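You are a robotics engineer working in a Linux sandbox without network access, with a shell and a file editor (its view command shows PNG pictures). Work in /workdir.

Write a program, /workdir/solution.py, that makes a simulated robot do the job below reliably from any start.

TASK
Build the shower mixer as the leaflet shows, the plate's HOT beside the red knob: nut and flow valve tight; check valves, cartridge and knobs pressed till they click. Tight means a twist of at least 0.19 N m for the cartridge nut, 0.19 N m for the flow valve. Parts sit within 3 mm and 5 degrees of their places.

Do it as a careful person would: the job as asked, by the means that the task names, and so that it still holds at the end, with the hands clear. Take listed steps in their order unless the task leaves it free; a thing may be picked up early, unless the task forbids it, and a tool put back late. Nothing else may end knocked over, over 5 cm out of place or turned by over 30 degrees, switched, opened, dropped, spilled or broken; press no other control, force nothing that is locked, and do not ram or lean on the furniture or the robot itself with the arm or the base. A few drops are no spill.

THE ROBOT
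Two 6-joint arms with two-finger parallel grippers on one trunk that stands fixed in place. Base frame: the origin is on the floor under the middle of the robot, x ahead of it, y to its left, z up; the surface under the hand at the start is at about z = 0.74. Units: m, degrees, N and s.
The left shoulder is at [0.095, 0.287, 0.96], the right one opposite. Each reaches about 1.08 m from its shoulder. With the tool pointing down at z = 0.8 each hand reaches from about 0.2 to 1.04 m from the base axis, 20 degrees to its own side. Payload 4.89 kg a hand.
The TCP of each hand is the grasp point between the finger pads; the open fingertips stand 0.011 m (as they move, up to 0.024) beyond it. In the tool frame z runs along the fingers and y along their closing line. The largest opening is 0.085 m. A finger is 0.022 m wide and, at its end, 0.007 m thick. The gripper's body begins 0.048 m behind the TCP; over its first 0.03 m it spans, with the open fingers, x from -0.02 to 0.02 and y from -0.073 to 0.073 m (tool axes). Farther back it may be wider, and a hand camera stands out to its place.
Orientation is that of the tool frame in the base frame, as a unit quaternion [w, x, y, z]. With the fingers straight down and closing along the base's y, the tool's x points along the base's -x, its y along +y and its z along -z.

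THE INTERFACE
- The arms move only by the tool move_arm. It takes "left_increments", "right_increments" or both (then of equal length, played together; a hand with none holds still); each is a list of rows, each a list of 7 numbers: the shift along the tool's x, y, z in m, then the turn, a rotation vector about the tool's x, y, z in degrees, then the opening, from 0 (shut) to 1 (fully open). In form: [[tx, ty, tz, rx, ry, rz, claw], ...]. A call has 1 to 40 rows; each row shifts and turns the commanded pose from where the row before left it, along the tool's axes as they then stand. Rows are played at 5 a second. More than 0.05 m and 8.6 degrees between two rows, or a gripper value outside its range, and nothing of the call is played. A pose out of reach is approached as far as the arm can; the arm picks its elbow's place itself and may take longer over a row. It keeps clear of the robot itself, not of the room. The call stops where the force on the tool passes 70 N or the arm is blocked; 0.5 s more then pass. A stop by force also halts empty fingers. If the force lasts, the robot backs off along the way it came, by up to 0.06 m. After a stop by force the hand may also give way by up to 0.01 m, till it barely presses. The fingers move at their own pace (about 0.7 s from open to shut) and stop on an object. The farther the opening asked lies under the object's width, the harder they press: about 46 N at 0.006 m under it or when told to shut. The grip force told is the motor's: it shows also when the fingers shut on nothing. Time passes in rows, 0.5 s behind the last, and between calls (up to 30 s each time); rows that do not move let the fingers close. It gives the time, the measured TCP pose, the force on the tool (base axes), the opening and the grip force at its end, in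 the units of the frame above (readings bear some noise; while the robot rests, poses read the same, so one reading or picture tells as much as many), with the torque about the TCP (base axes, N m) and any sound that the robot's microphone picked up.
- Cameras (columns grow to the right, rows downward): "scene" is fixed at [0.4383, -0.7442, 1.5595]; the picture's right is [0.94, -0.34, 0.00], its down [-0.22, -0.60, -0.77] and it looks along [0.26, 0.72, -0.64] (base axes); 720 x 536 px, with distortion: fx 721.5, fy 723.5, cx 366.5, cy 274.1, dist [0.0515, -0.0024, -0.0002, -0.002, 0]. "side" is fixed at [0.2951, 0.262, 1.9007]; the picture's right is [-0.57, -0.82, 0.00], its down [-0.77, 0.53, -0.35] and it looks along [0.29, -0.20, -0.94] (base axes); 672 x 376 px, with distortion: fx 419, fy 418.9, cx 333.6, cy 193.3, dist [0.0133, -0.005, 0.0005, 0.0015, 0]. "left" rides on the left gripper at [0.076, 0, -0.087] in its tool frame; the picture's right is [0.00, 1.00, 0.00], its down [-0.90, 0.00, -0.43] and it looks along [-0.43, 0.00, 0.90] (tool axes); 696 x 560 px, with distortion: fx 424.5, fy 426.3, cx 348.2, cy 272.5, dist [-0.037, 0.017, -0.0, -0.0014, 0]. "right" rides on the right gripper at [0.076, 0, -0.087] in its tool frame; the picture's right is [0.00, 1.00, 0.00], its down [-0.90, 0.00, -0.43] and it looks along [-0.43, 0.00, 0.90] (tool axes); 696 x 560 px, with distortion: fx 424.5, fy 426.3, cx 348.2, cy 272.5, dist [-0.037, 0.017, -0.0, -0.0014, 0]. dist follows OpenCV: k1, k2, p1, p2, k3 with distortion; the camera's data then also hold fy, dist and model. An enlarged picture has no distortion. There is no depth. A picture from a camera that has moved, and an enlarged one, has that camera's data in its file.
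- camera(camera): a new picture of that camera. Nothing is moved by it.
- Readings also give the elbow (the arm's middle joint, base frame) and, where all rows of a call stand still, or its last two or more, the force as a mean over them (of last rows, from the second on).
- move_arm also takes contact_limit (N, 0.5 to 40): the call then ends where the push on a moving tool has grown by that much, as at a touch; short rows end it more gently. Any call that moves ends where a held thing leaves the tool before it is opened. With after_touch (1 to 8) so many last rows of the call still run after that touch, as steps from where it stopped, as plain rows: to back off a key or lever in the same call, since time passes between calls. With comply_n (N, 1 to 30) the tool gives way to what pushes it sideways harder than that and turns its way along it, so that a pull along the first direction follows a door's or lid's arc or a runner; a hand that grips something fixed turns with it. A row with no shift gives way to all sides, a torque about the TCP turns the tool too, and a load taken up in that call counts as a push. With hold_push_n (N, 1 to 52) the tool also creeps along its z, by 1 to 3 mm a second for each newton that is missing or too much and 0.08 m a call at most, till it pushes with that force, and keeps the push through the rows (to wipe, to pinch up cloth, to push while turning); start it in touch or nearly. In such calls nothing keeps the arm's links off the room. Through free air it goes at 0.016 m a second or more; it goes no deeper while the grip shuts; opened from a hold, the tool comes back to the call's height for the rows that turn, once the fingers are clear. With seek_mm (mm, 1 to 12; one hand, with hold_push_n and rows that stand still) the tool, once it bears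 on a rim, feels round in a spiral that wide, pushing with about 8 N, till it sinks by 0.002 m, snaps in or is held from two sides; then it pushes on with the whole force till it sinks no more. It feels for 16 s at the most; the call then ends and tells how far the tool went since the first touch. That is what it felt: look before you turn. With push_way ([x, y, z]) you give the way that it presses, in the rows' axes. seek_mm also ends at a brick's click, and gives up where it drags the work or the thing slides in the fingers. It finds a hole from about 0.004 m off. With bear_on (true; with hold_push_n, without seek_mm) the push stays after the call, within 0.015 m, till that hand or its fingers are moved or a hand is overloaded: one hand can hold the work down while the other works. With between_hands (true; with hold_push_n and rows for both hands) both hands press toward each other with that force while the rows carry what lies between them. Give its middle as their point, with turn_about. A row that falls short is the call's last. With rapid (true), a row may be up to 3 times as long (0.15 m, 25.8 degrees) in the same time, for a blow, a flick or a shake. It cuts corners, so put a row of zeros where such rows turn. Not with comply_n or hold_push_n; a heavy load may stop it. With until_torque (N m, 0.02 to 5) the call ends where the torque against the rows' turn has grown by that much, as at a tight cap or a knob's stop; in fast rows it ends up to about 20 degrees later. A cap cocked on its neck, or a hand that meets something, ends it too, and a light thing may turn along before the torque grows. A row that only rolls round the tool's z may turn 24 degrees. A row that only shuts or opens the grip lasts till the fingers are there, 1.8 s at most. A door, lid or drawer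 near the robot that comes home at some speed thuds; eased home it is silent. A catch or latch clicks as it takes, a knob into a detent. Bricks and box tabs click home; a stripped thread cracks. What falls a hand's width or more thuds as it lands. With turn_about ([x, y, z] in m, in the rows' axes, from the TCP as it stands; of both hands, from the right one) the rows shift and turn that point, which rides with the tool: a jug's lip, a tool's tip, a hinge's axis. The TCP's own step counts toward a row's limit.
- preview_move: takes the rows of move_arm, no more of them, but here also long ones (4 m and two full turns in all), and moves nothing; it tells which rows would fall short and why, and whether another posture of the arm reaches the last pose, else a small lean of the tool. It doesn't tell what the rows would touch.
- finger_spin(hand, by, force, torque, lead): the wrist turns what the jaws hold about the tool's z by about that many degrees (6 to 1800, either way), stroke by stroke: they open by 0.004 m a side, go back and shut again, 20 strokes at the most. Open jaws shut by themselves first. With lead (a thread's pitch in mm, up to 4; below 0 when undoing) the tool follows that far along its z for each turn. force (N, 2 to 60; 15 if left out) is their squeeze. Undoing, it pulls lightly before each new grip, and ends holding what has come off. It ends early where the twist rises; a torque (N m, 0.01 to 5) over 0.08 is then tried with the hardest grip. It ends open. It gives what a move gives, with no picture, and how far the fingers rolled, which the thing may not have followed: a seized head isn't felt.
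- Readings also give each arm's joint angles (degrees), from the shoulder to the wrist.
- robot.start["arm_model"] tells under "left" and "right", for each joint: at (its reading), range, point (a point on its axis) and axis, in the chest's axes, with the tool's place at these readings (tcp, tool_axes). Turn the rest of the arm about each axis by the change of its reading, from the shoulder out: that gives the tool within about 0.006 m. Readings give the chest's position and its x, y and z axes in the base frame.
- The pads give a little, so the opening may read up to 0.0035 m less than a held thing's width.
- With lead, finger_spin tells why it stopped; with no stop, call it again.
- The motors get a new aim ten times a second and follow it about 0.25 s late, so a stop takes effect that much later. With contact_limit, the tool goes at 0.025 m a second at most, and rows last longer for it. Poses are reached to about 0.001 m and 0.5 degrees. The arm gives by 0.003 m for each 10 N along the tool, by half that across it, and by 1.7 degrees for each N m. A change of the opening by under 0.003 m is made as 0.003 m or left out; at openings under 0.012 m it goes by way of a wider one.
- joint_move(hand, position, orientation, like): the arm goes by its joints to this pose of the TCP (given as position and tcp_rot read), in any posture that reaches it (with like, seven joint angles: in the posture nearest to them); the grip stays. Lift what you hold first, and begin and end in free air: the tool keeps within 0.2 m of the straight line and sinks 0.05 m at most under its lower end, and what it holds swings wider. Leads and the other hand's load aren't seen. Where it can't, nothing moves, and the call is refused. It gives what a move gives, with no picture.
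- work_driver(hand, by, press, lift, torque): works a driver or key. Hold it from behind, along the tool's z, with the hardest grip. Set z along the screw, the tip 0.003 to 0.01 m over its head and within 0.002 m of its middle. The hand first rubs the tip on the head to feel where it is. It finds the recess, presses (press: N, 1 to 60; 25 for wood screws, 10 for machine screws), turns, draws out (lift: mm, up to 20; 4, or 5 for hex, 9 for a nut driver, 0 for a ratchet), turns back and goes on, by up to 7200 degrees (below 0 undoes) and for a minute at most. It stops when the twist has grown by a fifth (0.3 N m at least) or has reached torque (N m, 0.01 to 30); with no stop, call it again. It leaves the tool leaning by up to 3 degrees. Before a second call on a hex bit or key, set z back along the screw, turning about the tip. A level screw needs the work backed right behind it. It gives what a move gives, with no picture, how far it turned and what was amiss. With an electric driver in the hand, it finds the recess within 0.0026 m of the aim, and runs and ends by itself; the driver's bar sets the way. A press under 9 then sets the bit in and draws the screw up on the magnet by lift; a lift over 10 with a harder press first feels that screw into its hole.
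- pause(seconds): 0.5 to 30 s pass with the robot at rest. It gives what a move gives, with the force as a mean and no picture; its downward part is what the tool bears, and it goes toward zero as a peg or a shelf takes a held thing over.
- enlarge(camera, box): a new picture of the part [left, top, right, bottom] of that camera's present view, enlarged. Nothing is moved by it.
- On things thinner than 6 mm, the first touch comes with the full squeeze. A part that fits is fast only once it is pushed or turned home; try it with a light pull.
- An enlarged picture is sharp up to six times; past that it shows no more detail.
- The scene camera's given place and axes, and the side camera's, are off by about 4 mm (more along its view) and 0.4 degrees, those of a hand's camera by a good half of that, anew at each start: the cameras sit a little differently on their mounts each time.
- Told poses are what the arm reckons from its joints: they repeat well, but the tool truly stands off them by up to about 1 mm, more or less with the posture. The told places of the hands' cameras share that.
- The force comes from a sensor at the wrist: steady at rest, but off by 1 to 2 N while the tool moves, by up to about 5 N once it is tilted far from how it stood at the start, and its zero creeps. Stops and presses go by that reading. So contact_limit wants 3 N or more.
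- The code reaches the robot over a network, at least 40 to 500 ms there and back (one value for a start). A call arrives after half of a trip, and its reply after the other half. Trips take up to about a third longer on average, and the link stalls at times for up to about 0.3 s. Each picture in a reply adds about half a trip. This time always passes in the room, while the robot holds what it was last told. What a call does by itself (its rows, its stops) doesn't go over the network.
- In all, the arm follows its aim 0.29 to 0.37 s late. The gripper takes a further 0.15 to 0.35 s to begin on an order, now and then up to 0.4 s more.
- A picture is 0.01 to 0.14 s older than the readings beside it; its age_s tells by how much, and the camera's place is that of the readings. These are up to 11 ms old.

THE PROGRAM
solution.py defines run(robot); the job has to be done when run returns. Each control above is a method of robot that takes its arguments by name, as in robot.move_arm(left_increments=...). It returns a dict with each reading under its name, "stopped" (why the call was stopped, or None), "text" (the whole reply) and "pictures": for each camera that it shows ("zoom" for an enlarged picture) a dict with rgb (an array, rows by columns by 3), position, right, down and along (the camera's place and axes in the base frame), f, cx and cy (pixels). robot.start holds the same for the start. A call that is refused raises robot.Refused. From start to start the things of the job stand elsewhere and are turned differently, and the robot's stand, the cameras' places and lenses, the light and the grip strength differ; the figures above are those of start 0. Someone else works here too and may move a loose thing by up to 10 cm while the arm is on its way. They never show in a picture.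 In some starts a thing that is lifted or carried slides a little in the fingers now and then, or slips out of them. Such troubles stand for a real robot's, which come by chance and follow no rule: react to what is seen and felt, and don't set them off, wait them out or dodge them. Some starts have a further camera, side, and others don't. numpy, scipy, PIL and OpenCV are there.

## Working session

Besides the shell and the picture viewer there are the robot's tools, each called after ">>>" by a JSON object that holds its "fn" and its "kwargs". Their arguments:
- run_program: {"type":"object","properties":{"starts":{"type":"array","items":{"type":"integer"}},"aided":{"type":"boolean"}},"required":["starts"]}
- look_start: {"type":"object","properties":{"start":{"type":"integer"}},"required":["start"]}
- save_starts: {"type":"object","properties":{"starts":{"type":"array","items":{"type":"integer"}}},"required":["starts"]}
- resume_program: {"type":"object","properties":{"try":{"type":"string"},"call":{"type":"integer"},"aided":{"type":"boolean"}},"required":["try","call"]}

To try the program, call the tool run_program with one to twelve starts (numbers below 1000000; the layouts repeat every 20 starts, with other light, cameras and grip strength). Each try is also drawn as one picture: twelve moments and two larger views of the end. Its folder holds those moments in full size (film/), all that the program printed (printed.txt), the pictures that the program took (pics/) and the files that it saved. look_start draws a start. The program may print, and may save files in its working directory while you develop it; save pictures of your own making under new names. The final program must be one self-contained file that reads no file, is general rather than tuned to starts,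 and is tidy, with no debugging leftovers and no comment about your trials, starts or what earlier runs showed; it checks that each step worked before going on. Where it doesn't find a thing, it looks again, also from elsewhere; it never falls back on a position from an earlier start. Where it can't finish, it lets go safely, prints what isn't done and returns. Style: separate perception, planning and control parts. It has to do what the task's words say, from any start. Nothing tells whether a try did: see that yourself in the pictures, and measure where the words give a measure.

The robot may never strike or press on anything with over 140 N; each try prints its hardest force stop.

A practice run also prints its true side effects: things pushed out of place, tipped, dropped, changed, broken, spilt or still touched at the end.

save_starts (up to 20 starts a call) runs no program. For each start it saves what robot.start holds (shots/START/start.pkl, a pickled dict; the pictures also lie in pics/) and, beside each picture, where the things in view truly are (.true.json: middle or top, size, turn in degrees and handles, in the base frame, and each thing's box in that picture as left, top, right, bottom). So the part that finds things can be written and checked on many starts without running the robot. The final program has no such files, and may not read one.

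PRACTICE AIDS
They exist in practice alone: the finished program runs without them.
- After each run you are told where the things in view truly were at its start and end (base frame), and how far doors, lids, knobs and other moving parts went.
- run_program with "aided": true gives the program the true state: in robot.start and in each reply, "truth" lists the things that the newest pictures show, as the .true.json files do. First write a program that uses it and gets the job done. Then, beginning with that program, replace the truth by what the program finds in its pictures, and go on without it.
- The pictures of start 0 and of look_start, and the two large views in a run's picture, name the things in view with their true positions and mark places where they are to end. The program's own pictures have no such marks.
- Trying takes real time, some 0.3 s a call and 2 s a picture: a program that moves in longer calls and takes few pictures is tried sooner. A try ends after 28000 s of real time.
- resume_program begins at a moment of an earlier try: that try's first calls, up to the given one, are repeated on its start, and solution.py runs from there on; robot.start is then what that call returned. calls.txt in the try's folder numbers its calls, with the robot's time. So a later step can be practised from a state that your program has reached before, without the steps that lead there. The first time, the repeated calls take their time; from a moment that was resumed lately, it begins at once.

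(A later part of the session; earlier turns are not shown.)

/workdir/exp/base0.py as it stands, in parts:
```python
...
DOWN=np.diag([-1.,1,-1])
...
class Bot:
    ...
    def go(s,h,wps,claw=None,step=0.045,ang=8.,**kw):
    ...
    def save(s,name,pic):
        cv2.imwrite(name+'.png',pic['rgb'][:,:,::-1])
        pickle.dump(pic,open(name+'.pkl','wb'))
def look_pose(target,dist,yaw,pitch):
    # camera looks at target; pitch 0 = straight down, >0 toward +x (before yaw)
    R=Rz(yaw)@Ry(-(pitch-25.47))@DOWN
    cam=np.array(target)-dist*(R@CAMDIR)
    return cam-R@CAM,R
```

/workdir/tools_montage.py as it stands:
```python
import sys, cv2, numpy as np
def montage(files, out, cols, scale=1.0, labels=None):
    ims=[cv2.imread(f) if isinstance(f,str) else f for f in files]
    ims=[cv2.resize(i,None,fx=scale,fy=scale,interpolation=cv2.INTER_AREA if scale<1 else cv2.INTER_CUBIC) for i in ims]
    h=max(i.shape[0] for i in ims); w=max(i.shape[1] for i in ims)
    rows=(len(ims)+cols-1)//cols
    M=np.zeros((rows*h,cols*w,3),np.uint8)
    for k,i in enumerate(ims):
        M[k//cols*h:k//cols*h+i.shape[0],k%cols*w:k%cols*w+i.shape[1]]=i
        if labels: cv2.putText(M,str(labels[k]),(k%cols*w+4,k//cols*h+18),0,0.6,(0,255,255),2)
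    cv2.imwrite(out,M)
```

```bash
cd /workdir; ls runs/002_start0 runs/002_start0/*/; cat runs/002_start0/calls.txt | head -30; cd runs/002_start0; python3 -c "
import sys; sys.path.insert(0,'/workdir')
from tools_montage import *
montage([f'leaf{i}.png' for i in range(8)],'/workdir/tmp/m1.png',4,0.7)
"
```

```text
runs/002_start0:
blue.pkl
blue.png
blue_z.pkl
blue_z.png
body.pkl
body.png
body_z.pkl
body_z.png
calls.txt
cart.pkl
cart.png
cart_z.pkl
cart_z.png
film
film.png
flow.pkl
flow.png
flow_z.pkl
flow_z.png
leaf.pkl
leaf.png
leaf0.pkl
leaf0.png
leaf1.pkl
leaf1.png
leaf2.pkl
leaf2.png
leaf3.pkl
leaf3.png
leaf4.pkl
leaf4.png
leaf5.pkl
leaf5.png
leaf6.pkl
leaf6.png
leaf7.pkl
leaf7.png
pics
plate.pkl
plate.png
plate_z.pkl
plate_z.png
printed.txt
solution.py

runs/002_start0/film/:
00_0s.png
01_0s.png
02_5s.png
03_5s.png
04_5s.png
05_11s.png
06_11s.png
07_16s.png
08_16s.png
09_16s.png
10_20s.png
11_20s.png

runs/002_start0/pics/:
000_left.json
000_left.png
000_right.json
000_right.png
000_scene.json
000_scene.png
000_side.json
000_side.png
002_right.json
002_right.png
003_zoom.json
003_zoom.png
004_zoom.json
004_zoom.png
005_zoom.json
005_zoom.png
006_zoom.json
006_zoom.png
007_zoom.json
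007_zoom.png
008_zoom.json
008_zoom.png
009_zoom.json
009_zoom.png
011_zoom.json
011_zoom.png
013_right.json
013_right.png
014_zoom.json
014_zoom.png
017_right.json
017_right.png
018_zoom.json
018_zoom.png
020_right.json
020_right.png
021_zoom.json
021_zoom.png
024_right.json
024_right.png
025_zoom.json
025_zoom.png
027_right.json
027_right.png
028_zoom.json
028_zoom.png
1 2.2 s move_arm
2 2.5 s camera
3 2.9 s enlarge
4 3.2 s enlarge
5 3.6 s enlarge
6 4.0 s enlarge
7 4.3 s enlarge
8 4.7 s enlarge
9 5.1 s enlarge
10 5.4 s enlarge
11 8.1 s move_arm
12 8.3 s camera
13 8.7 s enlarge
14 10.7 s move_arm
15 10.9 s camera
16 11.3 s enlarge
17 13.1 s move_arm
18 13.3 s camera
19 13.7 s enlarge
20 15.9 s move_arm
21 16.2 s camera
22 16.5 s enlarge
23 18.9 s move_arm
24 19.2 s camera
25 19.5 s enlarge
```

View /workdir/runs/002_start0/film.png

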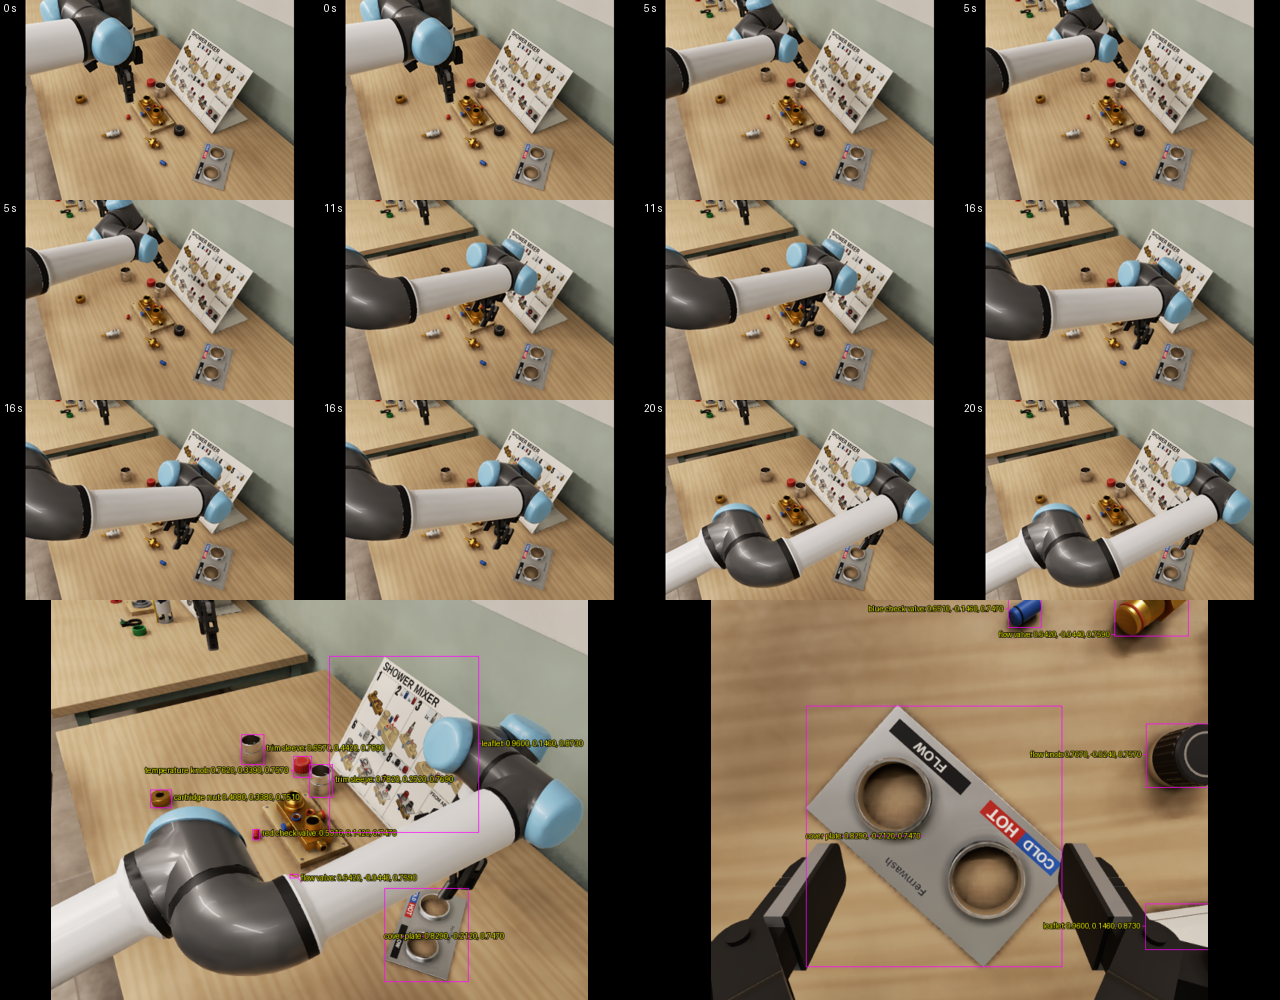

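View /workdir/tmp/m1.png

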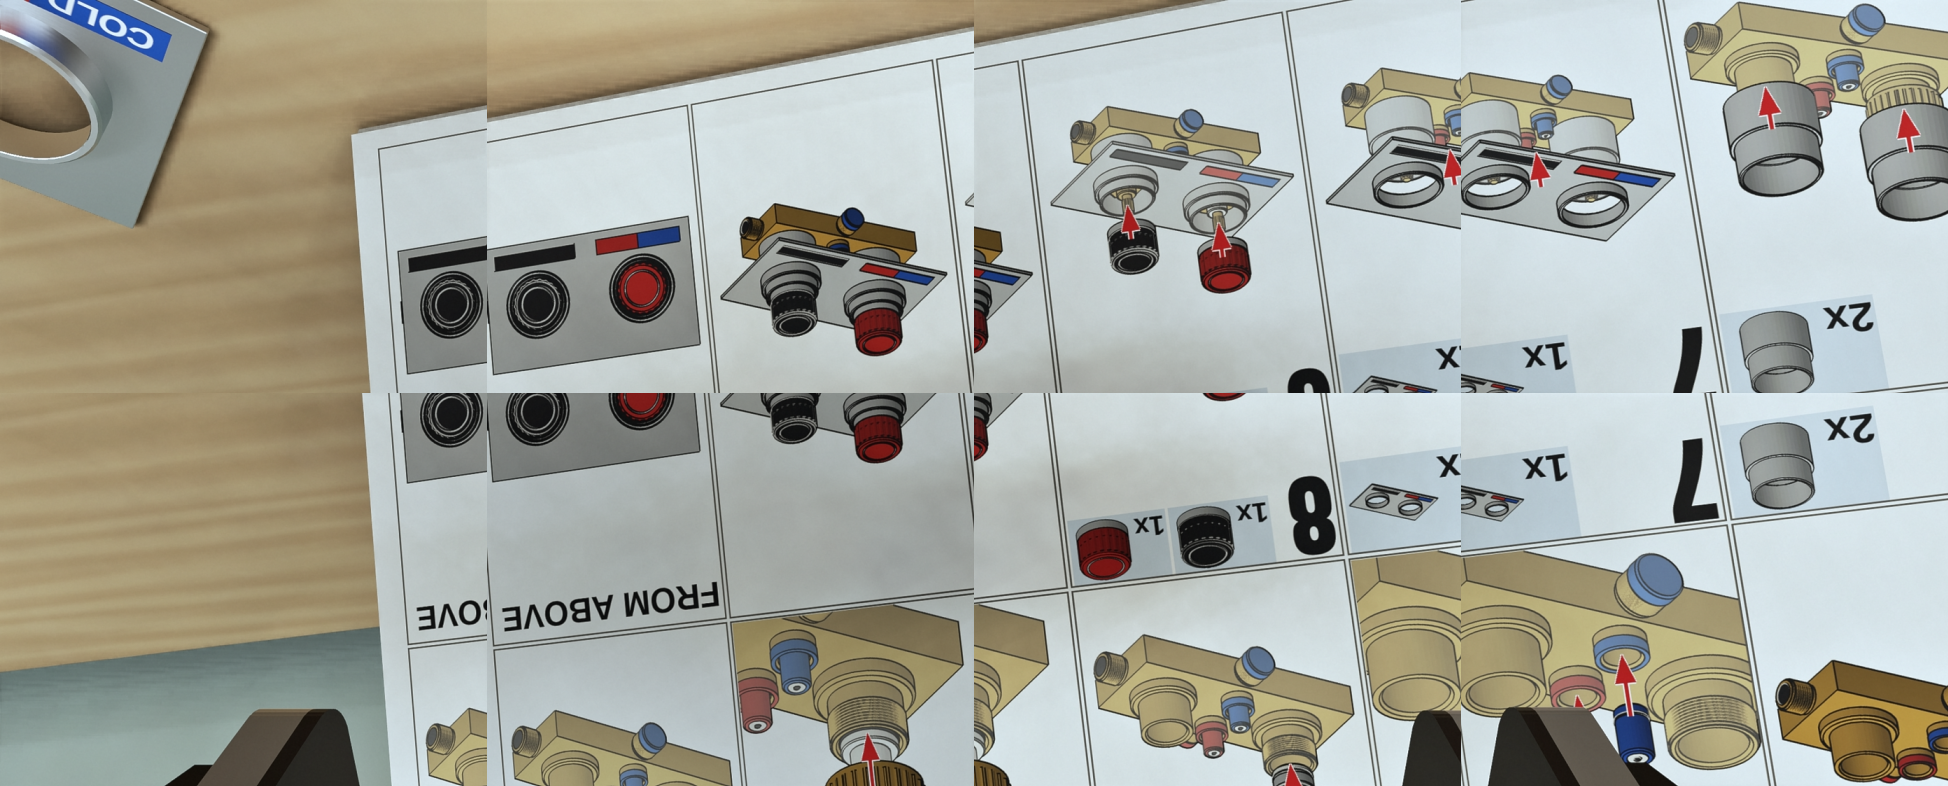

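```bash
cd /workdir/runs/002_start0; python3 -c "
import sys; sys.path.insert(0,'/workdir')
from tools_montage import *
montage([f'{i}_z.png' for i in ['body','flow','cart','blue','plate']]+['body.png'],'/workdir/tmp/m1.png',3,0.95)
"
```

```text
(no output)
```

View /workdir/tmp/m1.png

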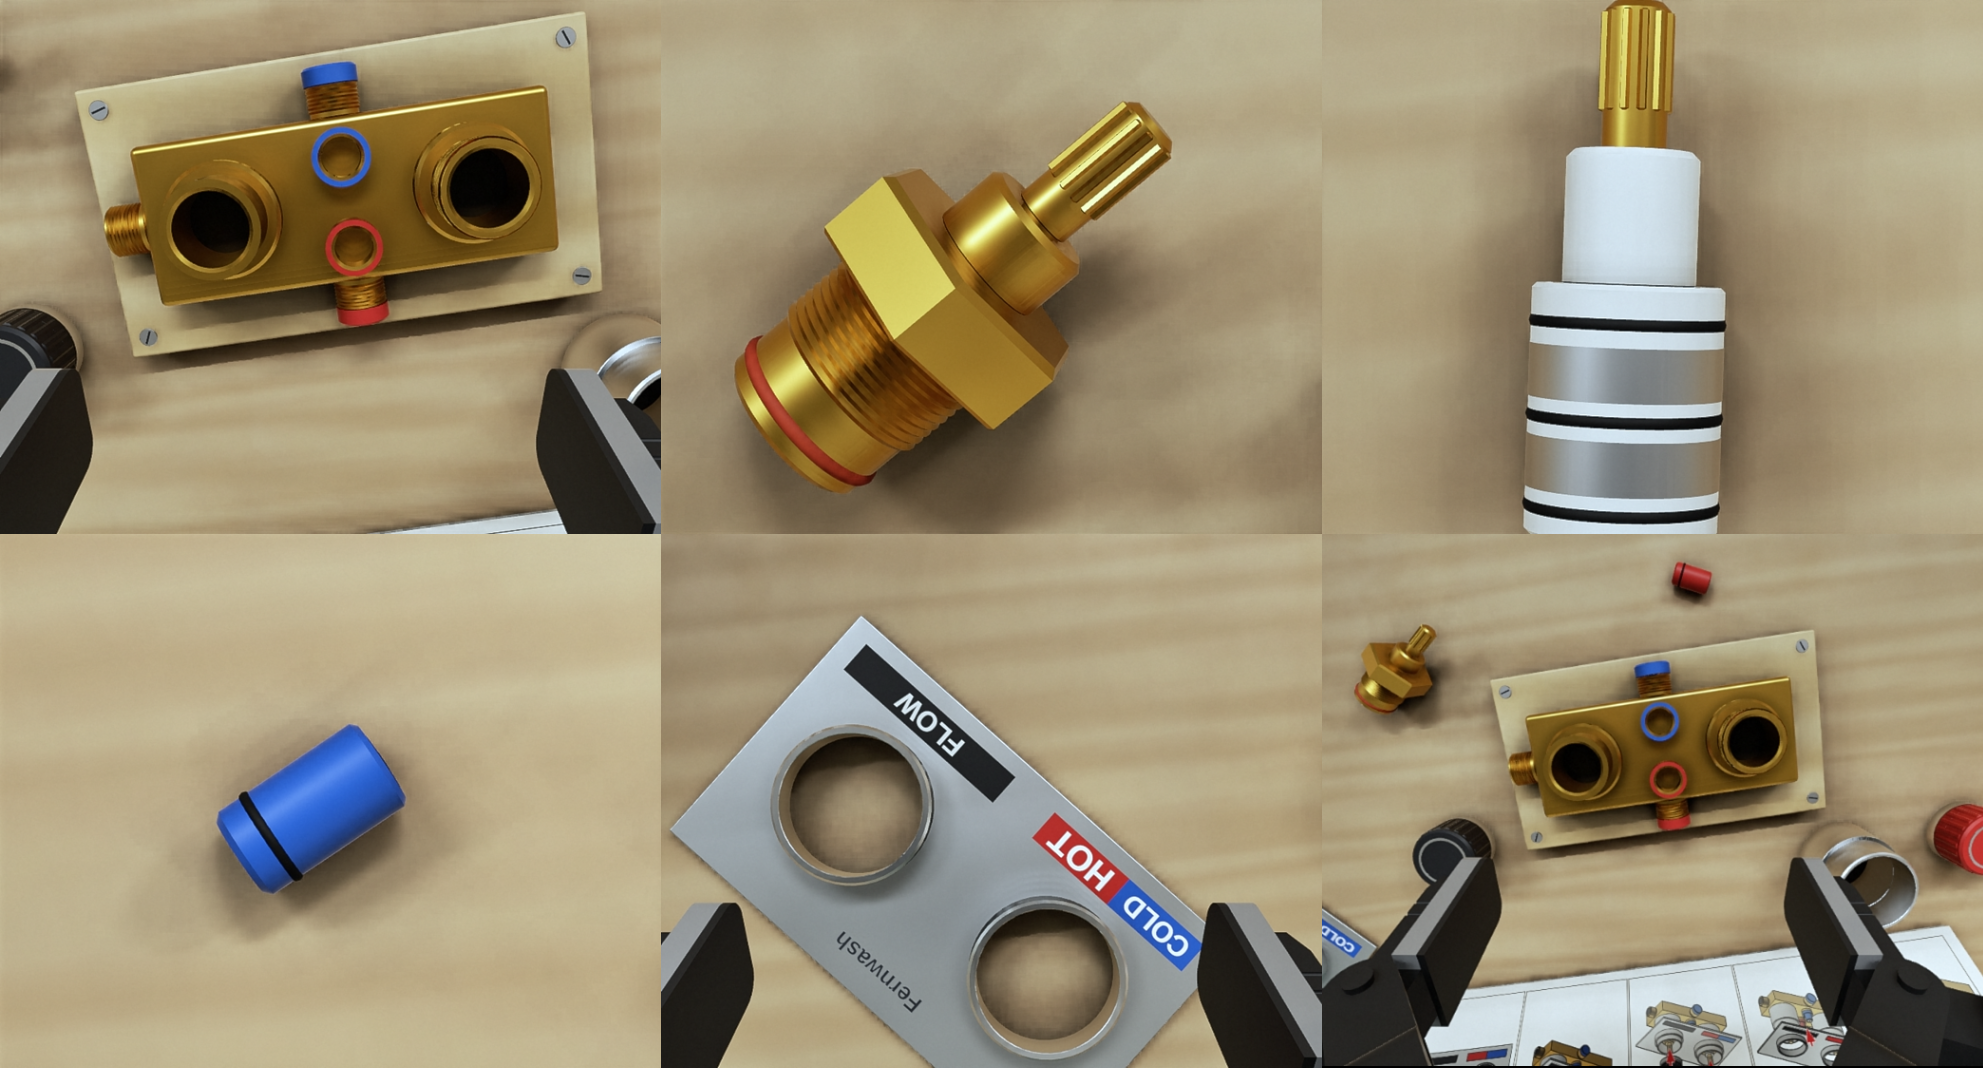

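```bash
cd /workdir; cat > exp/e2.py <<'E'
def run(robot):
    b=Bot(robot)
    def shot(h,name,w=None):
        b.save(name,robot.camera(camera=h)['pictures'][h])
        if w: b.save(name+'_z',robot.enlarge(camera=h,box=[348-w,272-int(w*.8),348+w,272+int(w*.8)])['pictures']['zoom'])
    p,R=look_pose([0.96,0.13,0.95],0.36,8,62)
    r=b.go('right',[(p,R)])
    shot('right','leaf')
    k=0
    for x in (90,190,290,390,490):
        r=robot.enlarge(camera='right',box=[x,150,x+150,330])
        b.save('leaf%d'%k,r['pictures']['zoom']);k+=1
    c=[0.692,0.108,0.78]
    for k,(yaw,pitch,d) in enumerate([(8,0,0.26),(8,25,0.26),(8,50,0.27),(8,68,0.28),(50,55,0.28),(90,45,0.28),(90,10,0.26)]):
        p,R=look_pose(c,d,yaw,pitch)
        b.go('right',[(p,R)])
        shot('right','body%d'%k,190)
    b.go('right',[([0.55,-0.15,1.05],DOWN)])
    for name,t,yaw in [('nut',[0.408,0.338,0.751],0),('sleeve',[0.657,0.442,0.769],0),('knob',[0.762,0.339,0.757],-30)]:
        for k,pitch in enumerate((0,55)):
            p,R=look_pose(t,0.25,yaw,pitch)
            b.go('left',[(p,R)])
            shot('left',name+str(k),80)
    b.go('left',[([0.55,0.42,1.05],DOWN)])
    for name,t,yaw,w in [('blueA',[0.651,-0.146,0.747],-56,58),('plate',[0.829,-0.212,0.747],-42,190)]:
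        p,R=look_pose(t,0.25,yaw,60)
        b.go('right',[(p,R)])
        shot('right',name,w)
E
cat exp/base0.py exp/e2.py > solution.py
```

```text
(no output)
```

>>> {"fn": "run_program", "kwargs": {"starts": [0]}}

```text
start 0: the program ran to its end; ended at 54 s after 54 calls; force stops 0; side effects: none; picture: runs/003_start0/film.png
truly, at the start (base frame, m): trim sleeve middle [0.782, 0.252, 0.769], turned -114.0 degrees; trim sleeve middle [0.657, 0.442, 0.769], turned -180.0 degrees; cover plate middle [0.829, -0.212, 0.747], turned -132.0 degrees; red check valve middle [0.591, 0.142, 0.747], turned -107.0 degrees; blue check valve middle [0.651, -0.146, 0.747], turned -56.0 degrees; thermostat cartridge middle [0.496, 0.061, 0.753], turned 178.0 degrees; cartridge nut middle [0.408, 0.338, 0.751], turned 2.0 degrees; flow valve middle [0.642, -0.044, 0.759], turned -140.0 degrees; temperature knob middle [0.762, 0.339, 0.757], turned 78.0 degrees; flow knob middle [0.767, -0.024, 0.757], turned 172.0 degrees
truly, at the end (base frame, m): trim sleeve middle [0.782, 0.252, 0.769], turned -114.0 degrees; trim sleeve middle [0.657, 0.442, 0.769], turned -180.0 degrees; cover plate middle [0.829, -0.212, 0.747], turned -132.0 degrees; red check valve middle [0.591, 0.142, 0.747], turned -107.0 degrees; blue check valve middle [0.651, -0.146, 0.747], turned -56.0 degrees; thermostat cartridge middle [0.496, 0.061, 0.753], turned 178.0 degrees; cartridge nut middle [0.408, 0.338, 0.751], turned 2.0 degrees; flow valve middle [0.642, -0.044, 0.759], turned -140.0 degrees; temperature knob middle [0.762, 0.339, 0.757], turned 78.0 degrees; flow knob middle [0.767, -0.024, 0.757], turned 172.0 degrees; leaflet middle [0.96, 0.146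, 0.873], turned -82.0 degrees
move right 7 t=2.4 real 3.9 None [0.7571, 0.1014, 1.0943] []
move right 8 t=6.8 real 2.3 None [0.7328, 0.1077, 0.9756] []
move right 2 t=9.1 real 1.6 None [0.6571, 0.1028, 0.9287] []
move right 4 t=11.6 real 1.5 None [0.592, 0.0943, 0.9064] []
move right 3 t=13.8 real 1.5 None [0.5487, 0.0875, 0.8719] []
move right 6 t=16.6 real 1.9 None [0.6136, 0.0156, 0.9027] []
move right 6 t=19.4 real 2.3 None [0.6919, 0.0111, 0.9214] []
move right 5 t=22.1 real 1.9 None [0.6924, 0.1128, 0.9316] []
move right 12 t=26.1 real 5.3 None [0.5506, -0.1504, 1.0496] []
move left 6 t=28.1 real 1.9 None [0.4389, 0.3382, 0.8897] []
move left 7 t=31.0 real 2.0 None [0.3465, 0.3385, 0.8652] []
move left 8 t=34.2 real 2.4 None [0.6881, 0.4408, 0.9066] []
move left 7 t=37.2 real 2.5 None [0.5607, 0.4426, 0.8753] []
move left 8 t=41.3 real 3.3 None [0.7892, 0.3235, 0.8956] []
move left 7 t=44.5 real 2.2 None [0.6794, 0.3867, 0.8625] []
move left 6 t=48.3 real 2.7 None [0.5495, 0.4206, 1.0482] []
move right 9 t=50.9 real 3.6 None [0.5931, -0.0602, 0.8434] []
move right 4 t=53.3 real 2.9 None [0.7512, -0.1419, 0.8431] []
```

```bash
cd /workdir/runs/003_start0; python3 -c "
import sys; sys.path.insert(0,'/workdir')
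from tools_montage import *
montage([cv2.imread(f'leaf{i}.png')[::-1,::-1].copy() for i in (4,3,2,1,0)]+[cv2.imread('leaf.png')[::-1,::-1].copy()],'/workdir/tmp/m1.png',3,0.9)
montage([cv2.imread(f'body{i}_z.png')[::-1,::-1].copy() for i in (1,2,3,4,5,6)],'/workdir/tmp/m2.png',3,0.95)
montage([cv2.imread(f'{i}_z.png')[::-1,::-1].copy() for i in ('nut0','sleeve0','knob0','blueA','nut1','sleeve1','knob1','plate')],'/workdir/tmp/m3.png',4,0.72)
"
```

```text
(no output)
```

View /workdir/tmp/m1.png

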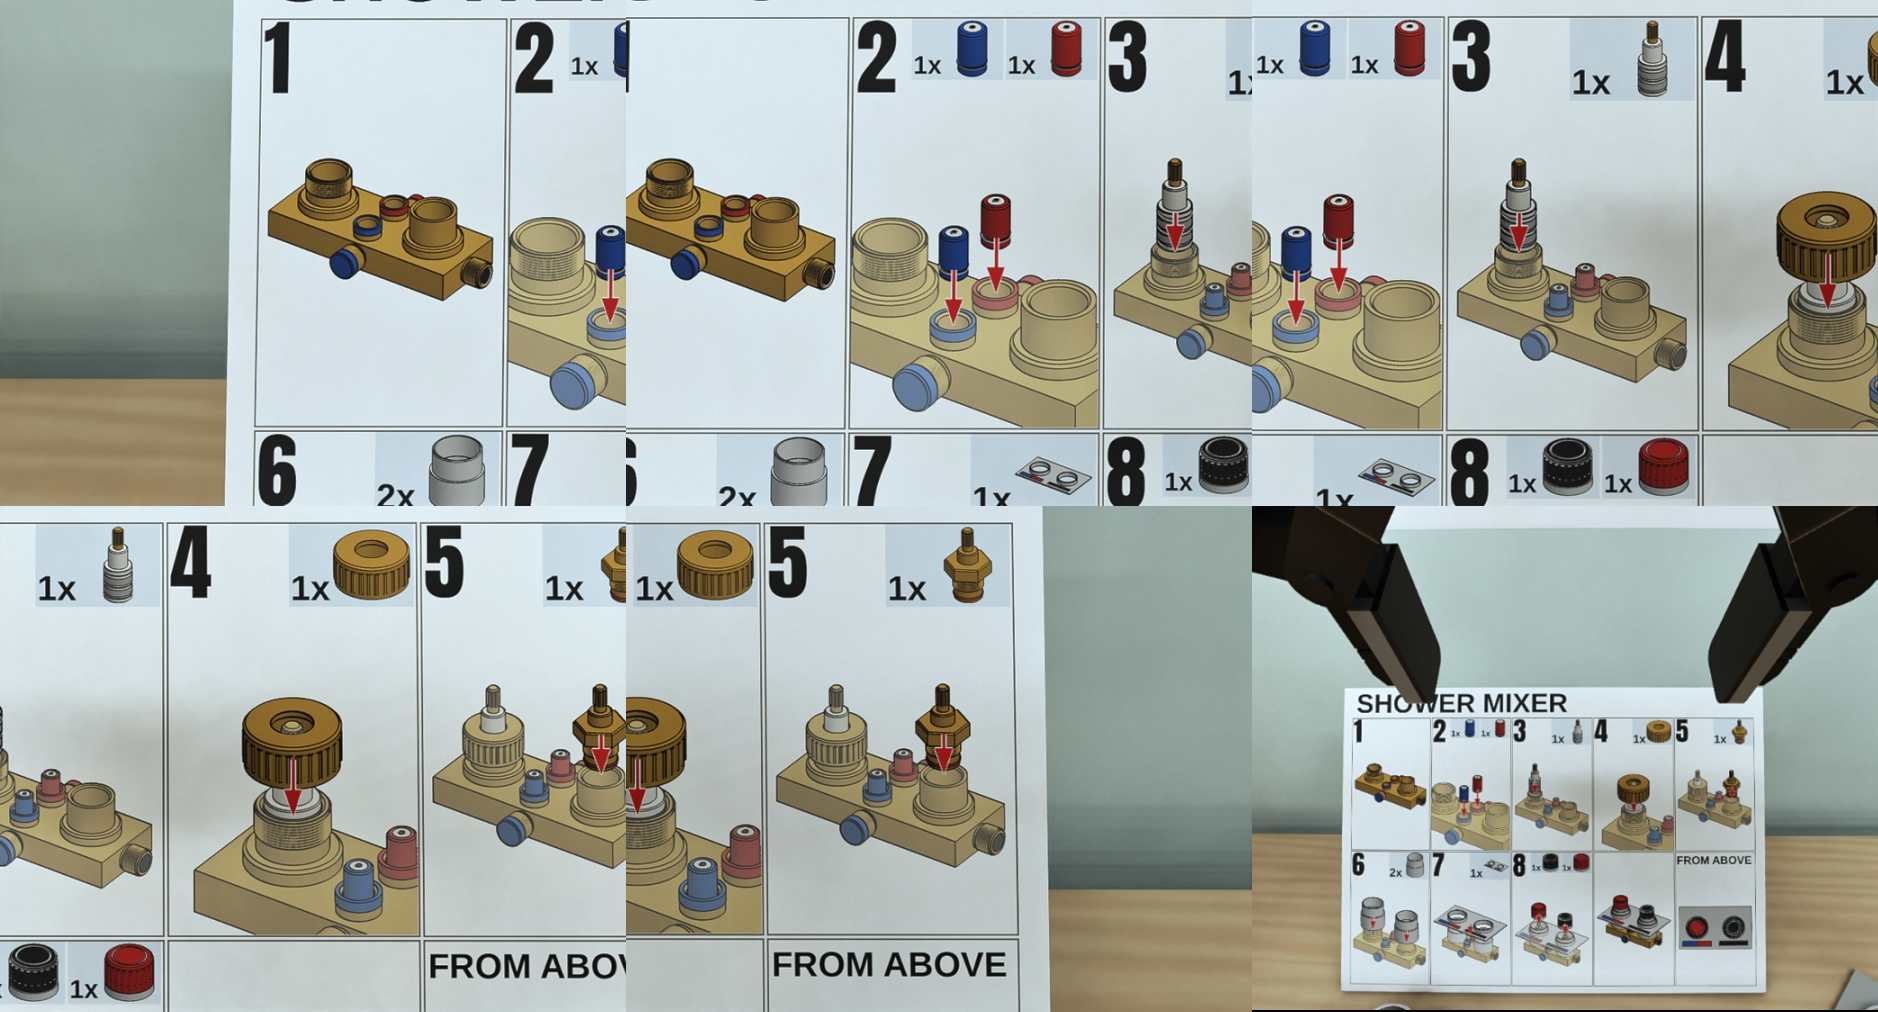

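View /workdir/tmp/m2.png

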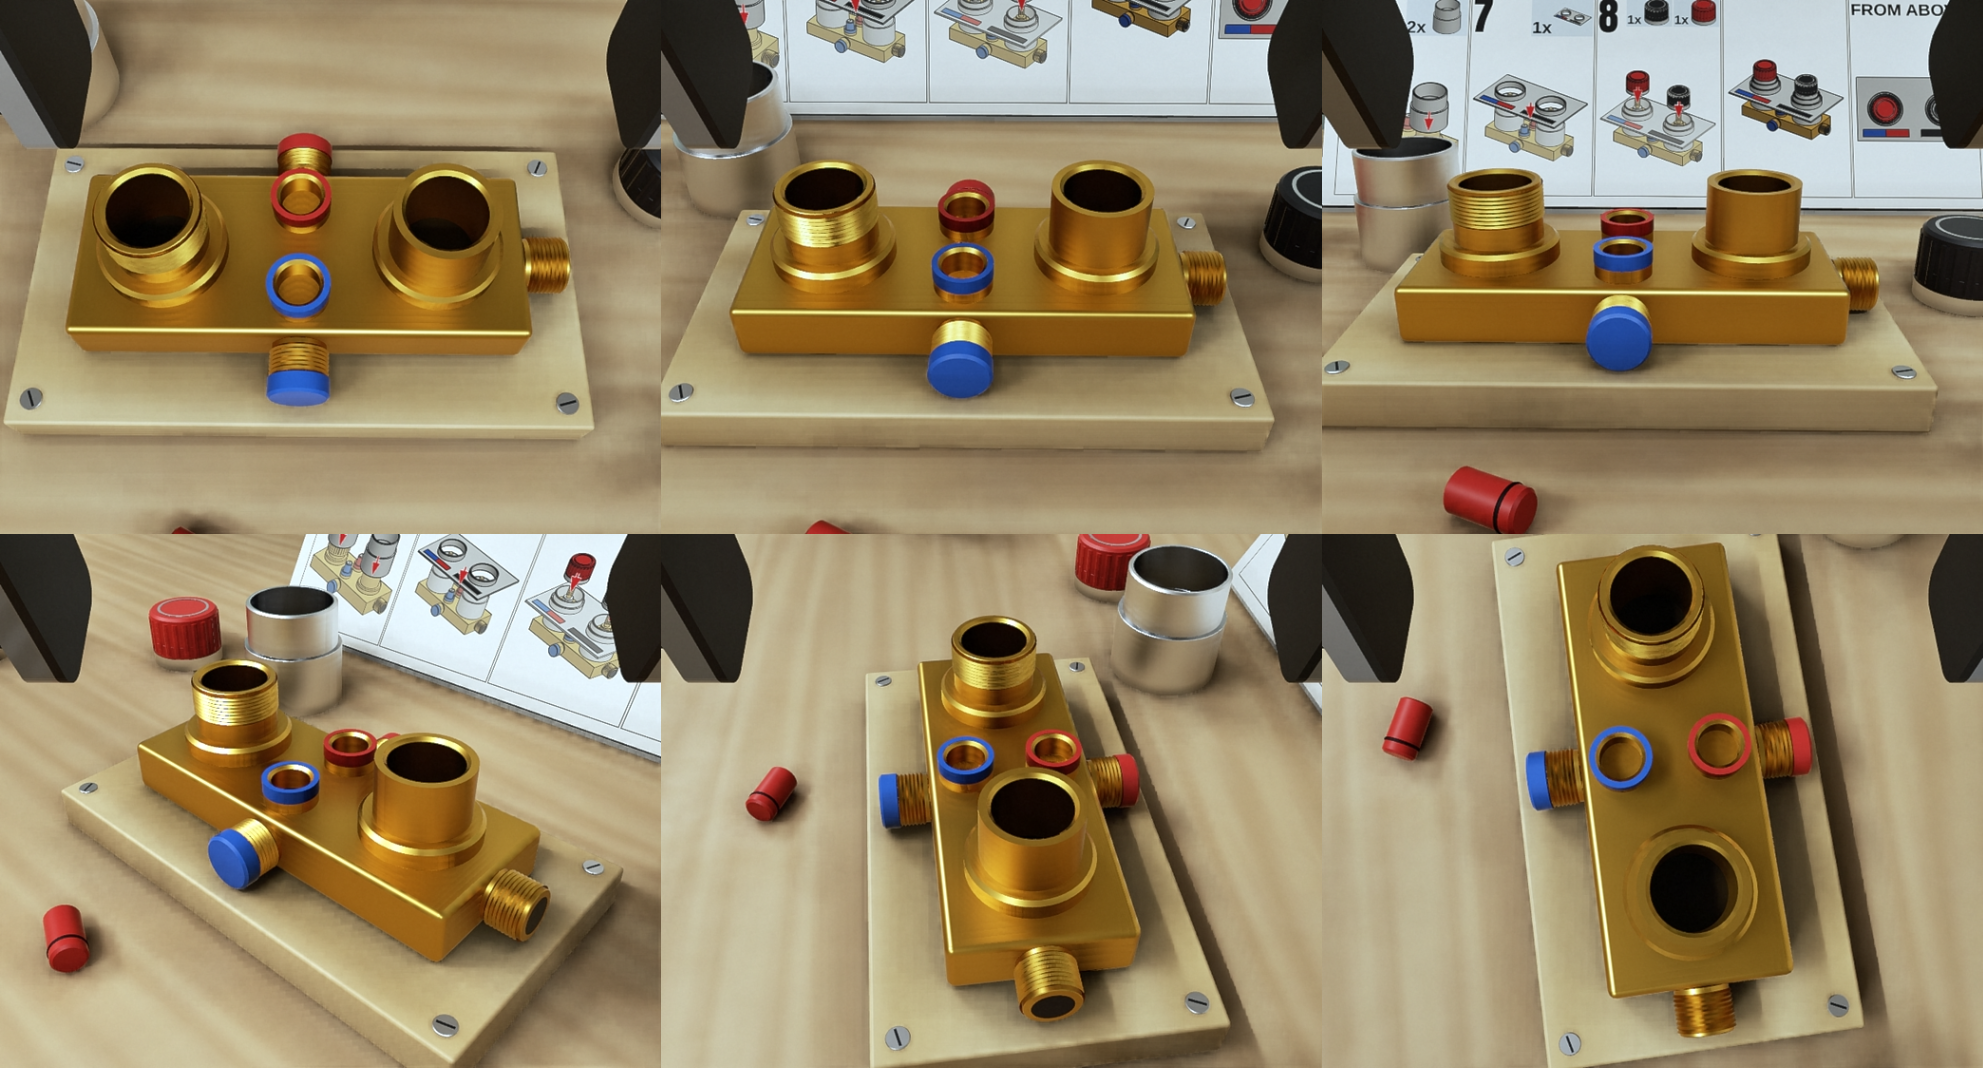

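View /workdir/tmp/m3.png

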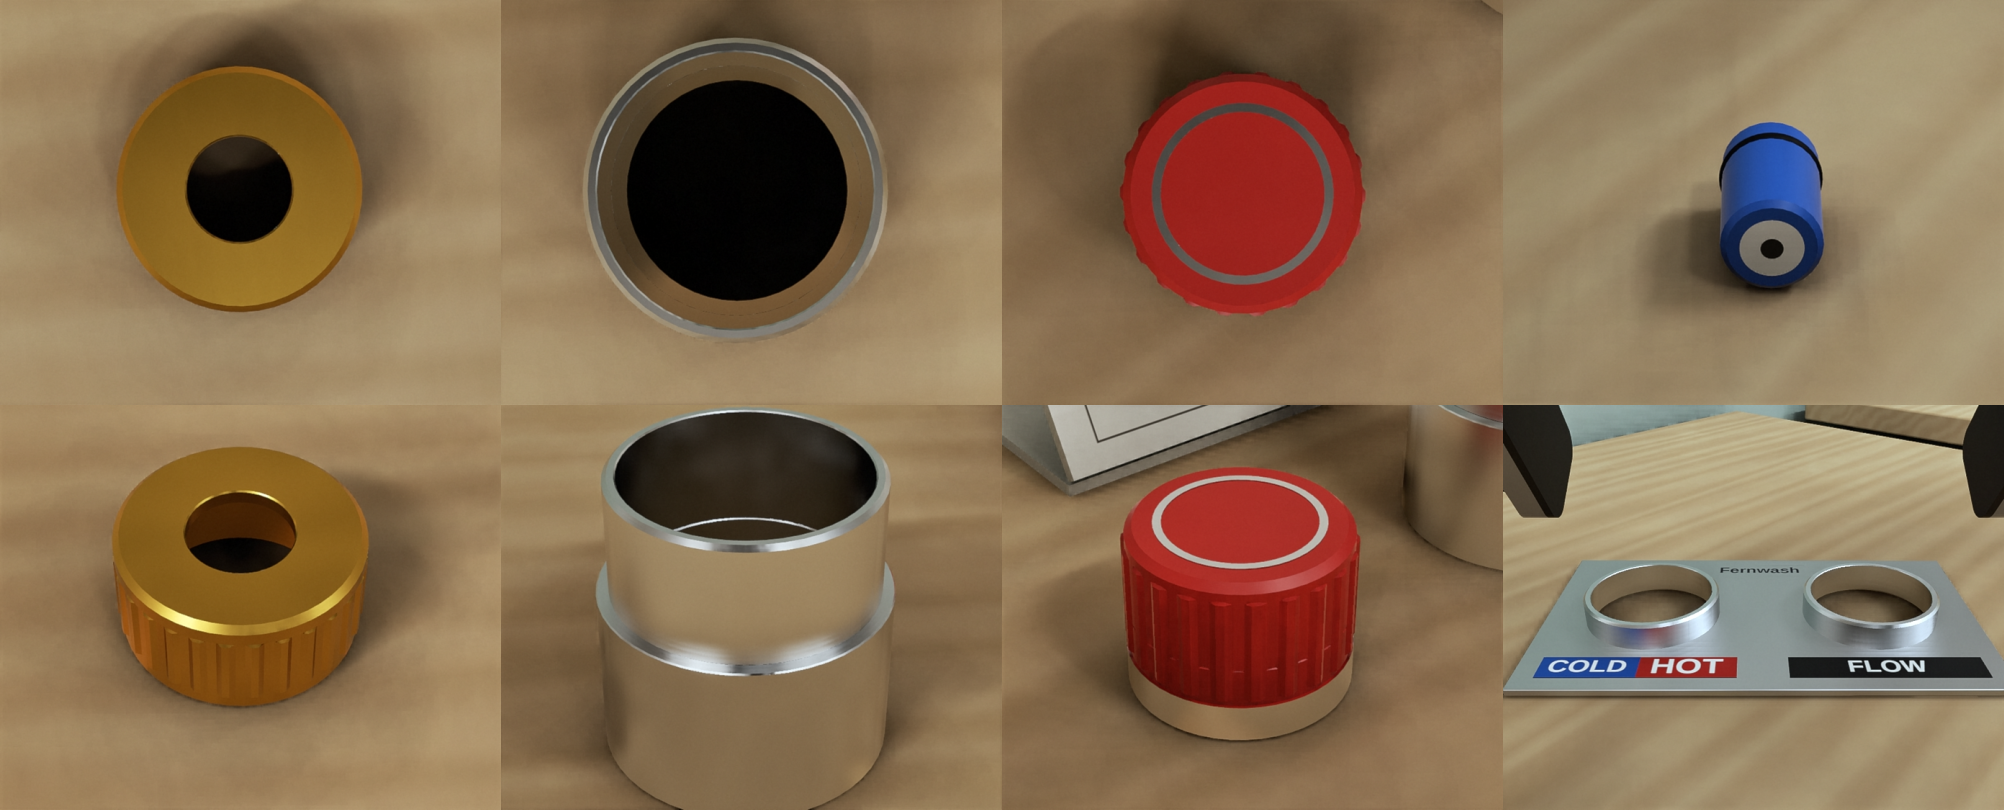

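```bash
cd /workdir; python3 -c "
import json,glob,pickle,collections
S=collections.defaultdict(set)
for s in range(20):
    for f in glob.glob(f'shots/{s}/pics/*.true.json'):
        for t in json.load(open(f))['things']:
            S[t['name']].add((tuple(t['size']),tuple(t['foot_top_z']),t['centre'][2], tuple(k for k in t if k not in ('name','centre','size','yaw','tilt','foot_top_z','box'))))
    d=pickle.load(open(f'shots/{s}/start.pkl','rb'))
    p=d['pictures']
    print(s,d['left_position'],d['right_position'],d['chest position'],d['right_tcp_rot'],[ (c,p[c]['rgb'].shape[:2],p[c]['f']) for c in p])
for k,v in S.items(): print(k,v)
"
python3 -c "
from tools_montage import *
ims=[]
for s,(x,y) in [(12,(220,150)),(14,(370,180)),(10,(450,220)),(11,(450,130)),(6,(440,170)),(15,(360,110))]:
    im=cv2.imread(f'shots/{s}/pics/000_scene.png'); y0=max(0,y-130); ims.append(im[y0:y0+260,x-120:x+120])
montage(ims,'tmp/m1.png',3,2.2)
montage([f'shots/{i}/pics/000_right.png' for i in range(0,20)],'tmp/m2.png',5,0.55,list(range(20)))
"
```

```text
0 [0.5874, 0.4203, 1.0885] [0.5475, -0.1213, 1.0974] [-0.0001, -0.0001, 0.9601] [0.0, 0.0, 1.0, 0.001] [('scene', (536, 720), 721.5), ('right', (560, 696), 424.5), ('left', (560, 696), 424.5), ('side', (376, 672), 419.0)]
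1 [0.5572, 0.0614, 1.1021] [0.4849, -0.2792, 1.087] [-0.0, -0.0001, 0.9599] [-0.001, -0.002, 1.0, 0.001] [('scene', (536, 720), 624.1), ('right', (560, 696), 424.5), ('left', (560, 696), 424.5), ('side', (376, 672), 415.0)]
2 [0.5511, 0.303, 1.1142] [0.6141, -0.2153, 1.122] [0.0001, -0.0, 0.9601] [-0.001, 0.001, 1.0, 0.0] [('scene', (536, 720), 529.4), ('right', (560, 696), 424.5), ('left', (560, 696), 424.5), ('side', (376, 672), 446.5)]
3 [0.6616, 0.3112, 1.0725] [0.512, -0.2273, 1.0416] [-0.0002, 0.0, 0.9599] [0.0, 0.0, 1.0, 0.0] [('scene', (536, 720), 721.5), ('right', (560, 696), 424.5), ('left', (560, 696), 424.5), ('side', (376, 672), 392.6)]
4 [0.4916, 0.2688, 1.095] [0.5813, -0.2458, 1.0786] [-0.0, -0.0001, 0.9599] [0.0, 0.0, 1.0, 0.0] [('scene', (536, 720), 721.5), ('right', (560, 696), 424.5), ('left', (560, 696), 424.5), ('side', (376, 672), 349.2)]
5 [0.6194, 0.3927, 1.0259] [0.5439, -0.1352, 1.0437] [0.0, 0.0001, 0.9599] [0.0, 0.0, 1.0, 0.0] [('scene', (536, 720), 676.1), ('right', (560, 696), 424.5), ('left', (560, 696), 424.5), ('side', (376, 672), 509.6)]
6 [0.5401, 0.4199, 1.0995] [0.5572, -0.0629, 1.0264] [-0.0, -0.0, 0.96] [0.0, 0.0, 1.0, 0.0] [('scene', (536, 720), 646.5), ('right', (560, 696), 424.5), ('left', (560, 696), 424.5), ('side', (376, 672), 509.6)]
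7 [0.6105, 0.4364, 1.0169] [0.5461, -0.1259, 1.1024] [0.0002, 0.0, 0.9601] [0.0, 0.001, 1.0, 0.001] [('scene', (536, 720), 721.5), ('right', (560, 696), 424.5), ('left', (560, 696), 424.5), ('side', (376, 672), 509.6)]
8 [0.581, 0.241, 1.0388] [0.5298, -0.1836, 1.0899] [0.0001, 0.0002, 0.9599] [0.0, 0.0, 1.0, 0.0] [('scene', (536, 720), 662.9), ('right', (560, 696), 424.5), ('left', (560, 696), 424.5), ('side', (376, 672), 429.1)]
9 [0.605, 0.427, 1.0544] [0.5509, -0.1038, 1.1078] [0.0001, 0.0001, 0.9599] [0.0, 0.0, 1.0, 0.0] [('scene', (536, 720), 644.8), ('right', (560, 696), 424.5), ('left', (560, 696), 424.5), ('side', (376, 672), 509.6)]
10 [0.5778, 0.3414, 1.116] [0.5441, -0.1349, 1.0457] [0.0002, 0.0, 0.96] [0.0, 0.0, 1.0, 0.0] [('scene', (536, 720), 721.5), ('right', (560, 696), 424.5), ('left', (560, 696), 424.5), ('side', (376, 672), 509.6)]
11 [0.6028, 0.3176, 1.1027] [0.5239, -0.1996, 1.0451] [-0.0, 0.0, 0.9599] [0.0, 0.001, 1.0, 0.0] [('scene', (536, 720), 677.4), ('right', (560, 696), 424.5), ('left', (560, 696), 424.5), ('side', (376, 672), 509.6)]
12 [0.568, 0.3646, 1.0967] [0.5258, -0.1938, 1.0738] [-0.0, 0.0001, 0.96] [0.0, 0.0, 1.0, 0.0] [('scene', (536, 720), 661.7), ('right', (560, 696), 424.5), ('left', (560, 696), 424.5), ('side', (376, 672), 395.1)]
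13 [0.6576, 0.2845, 1.0637] [0.5048, -0.2436, 1.0647] [-0.0, 0.0002, 0.96] [0.0, 0.0, 1.0, 0.0] [('scene', (536, 720), 650.5), ('right', (560, 696), 424.5), ('left', (560, 696), 424.5), ('side', (376, 672), 509.6)]
14 [0.6339, 0.2786, 1.0847] [0.6578, -0.1994, 1.0303] [-0.0001, 0.0001, 0.9601] [-0.001, 0.001, 1.0, 0.001] [('scene', (536, 720), 566.0), ('right', (560, 696), 424.5), ('left', (560, 696), 424.5), ('side', (376, 672), 509.6)]
15 [0.5535, 0.2406, 1.1094] [0.54, -0.1509, 1.0447] [-0.0001, -0.0001, 0.9599] [0.001, 0.0, 1.0, 0.0] [('scene', (536, 720), 684.8), ('right', (560, 696), 424.5), ('left', (560, 696), 424.5), ('side', (376, 672), 441.9)]
16 [0.5738, 0.4484, 1.0669] [0.5594, 0.0049, 1.0673] [-0.0001, 0.0, 0.9599] [0.0, -0.002, 1.0, 0.0] [('scene', (536, 720), 721.5), ('right', (560, 696), 424.5), ('left', (560, 696), 424.5), ('side', (376, 672), 407.4)]
17 [0.5587, 0.0411, 1.084] [0.5464, -0.452, 1.0874] [0.0001, -0.0001, 0.9599] [0.0, -0.001, 1.0, 0.0] [('scene', (536, 720), 721.5), ('right', (560, 696), 424.5), ('left', (560, 696), 424.5), ('side', (376, 672), 498.3)]
18 [0.6043, 0.2344, 1.0281] [0.5702, -0.2561, 1.1162] [0.0, 0.0, 0.9601] [0.0, 0.0, 1.0, 0.0] [('scene', (536, 720), 721.5), ('right', (560, 696), 424.5), ('left', (560, 696), 424.5), ('side', (376, 672), 509.6)]
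19 [0.6179, 0.3706, 1.083] [0.5443, -0.1332, 1.0975] [0.0, -0.0001, 0.96] [0.001, -0.001, 1.0, 0.0] [('scene', (536, 720), 721.5), ('right', (560, 696), 424.5), ('left', (560, 696), 424.5), ('side', (376, 672), 405.2)]
trim sleeve {((0.056, 0.056, 0.058), (0.74, 0.798), 0.769, ())}
cover plate {((0.19, 0.11, 0.014), (0.74, 0.754), 0.747, ())}
red check valve {((0.014, 0.014, 0.023), (0.74, 0.754), 0.747, ())}
blue check valve {((0.014, 0.014, 0.023), (0.74, 0.754), 0.747, ())}
thermostat cartridge {((0.026, 0.026, 0.072), (0.74, 0.766), 0.753, ())}
cartridge nut {((0.045, 0.045, 0.022), (0.74, 0.762), 0.751, ())}
flow valve {((0.04, 0.035, 0.066), (0.736, 0.782), 0.759, ()), ((0.04, 0.035, 0.066), (0.74, 0.806), 0.773, ()), ((0.04, 0.035, 0.066), (0.737, 0.779), 0.758, ())}
temperature knob {((0.044, 0.044, 0.034), (0.74, 0.774), 0.757, ())}
flow knob {((0.044, 0.044, 0.034), (0.74, 0.774), 0.757, ())}
leaflet {((0.42, 0.193, 0.265), (0.74, 1.005), 0.873, ())}
```

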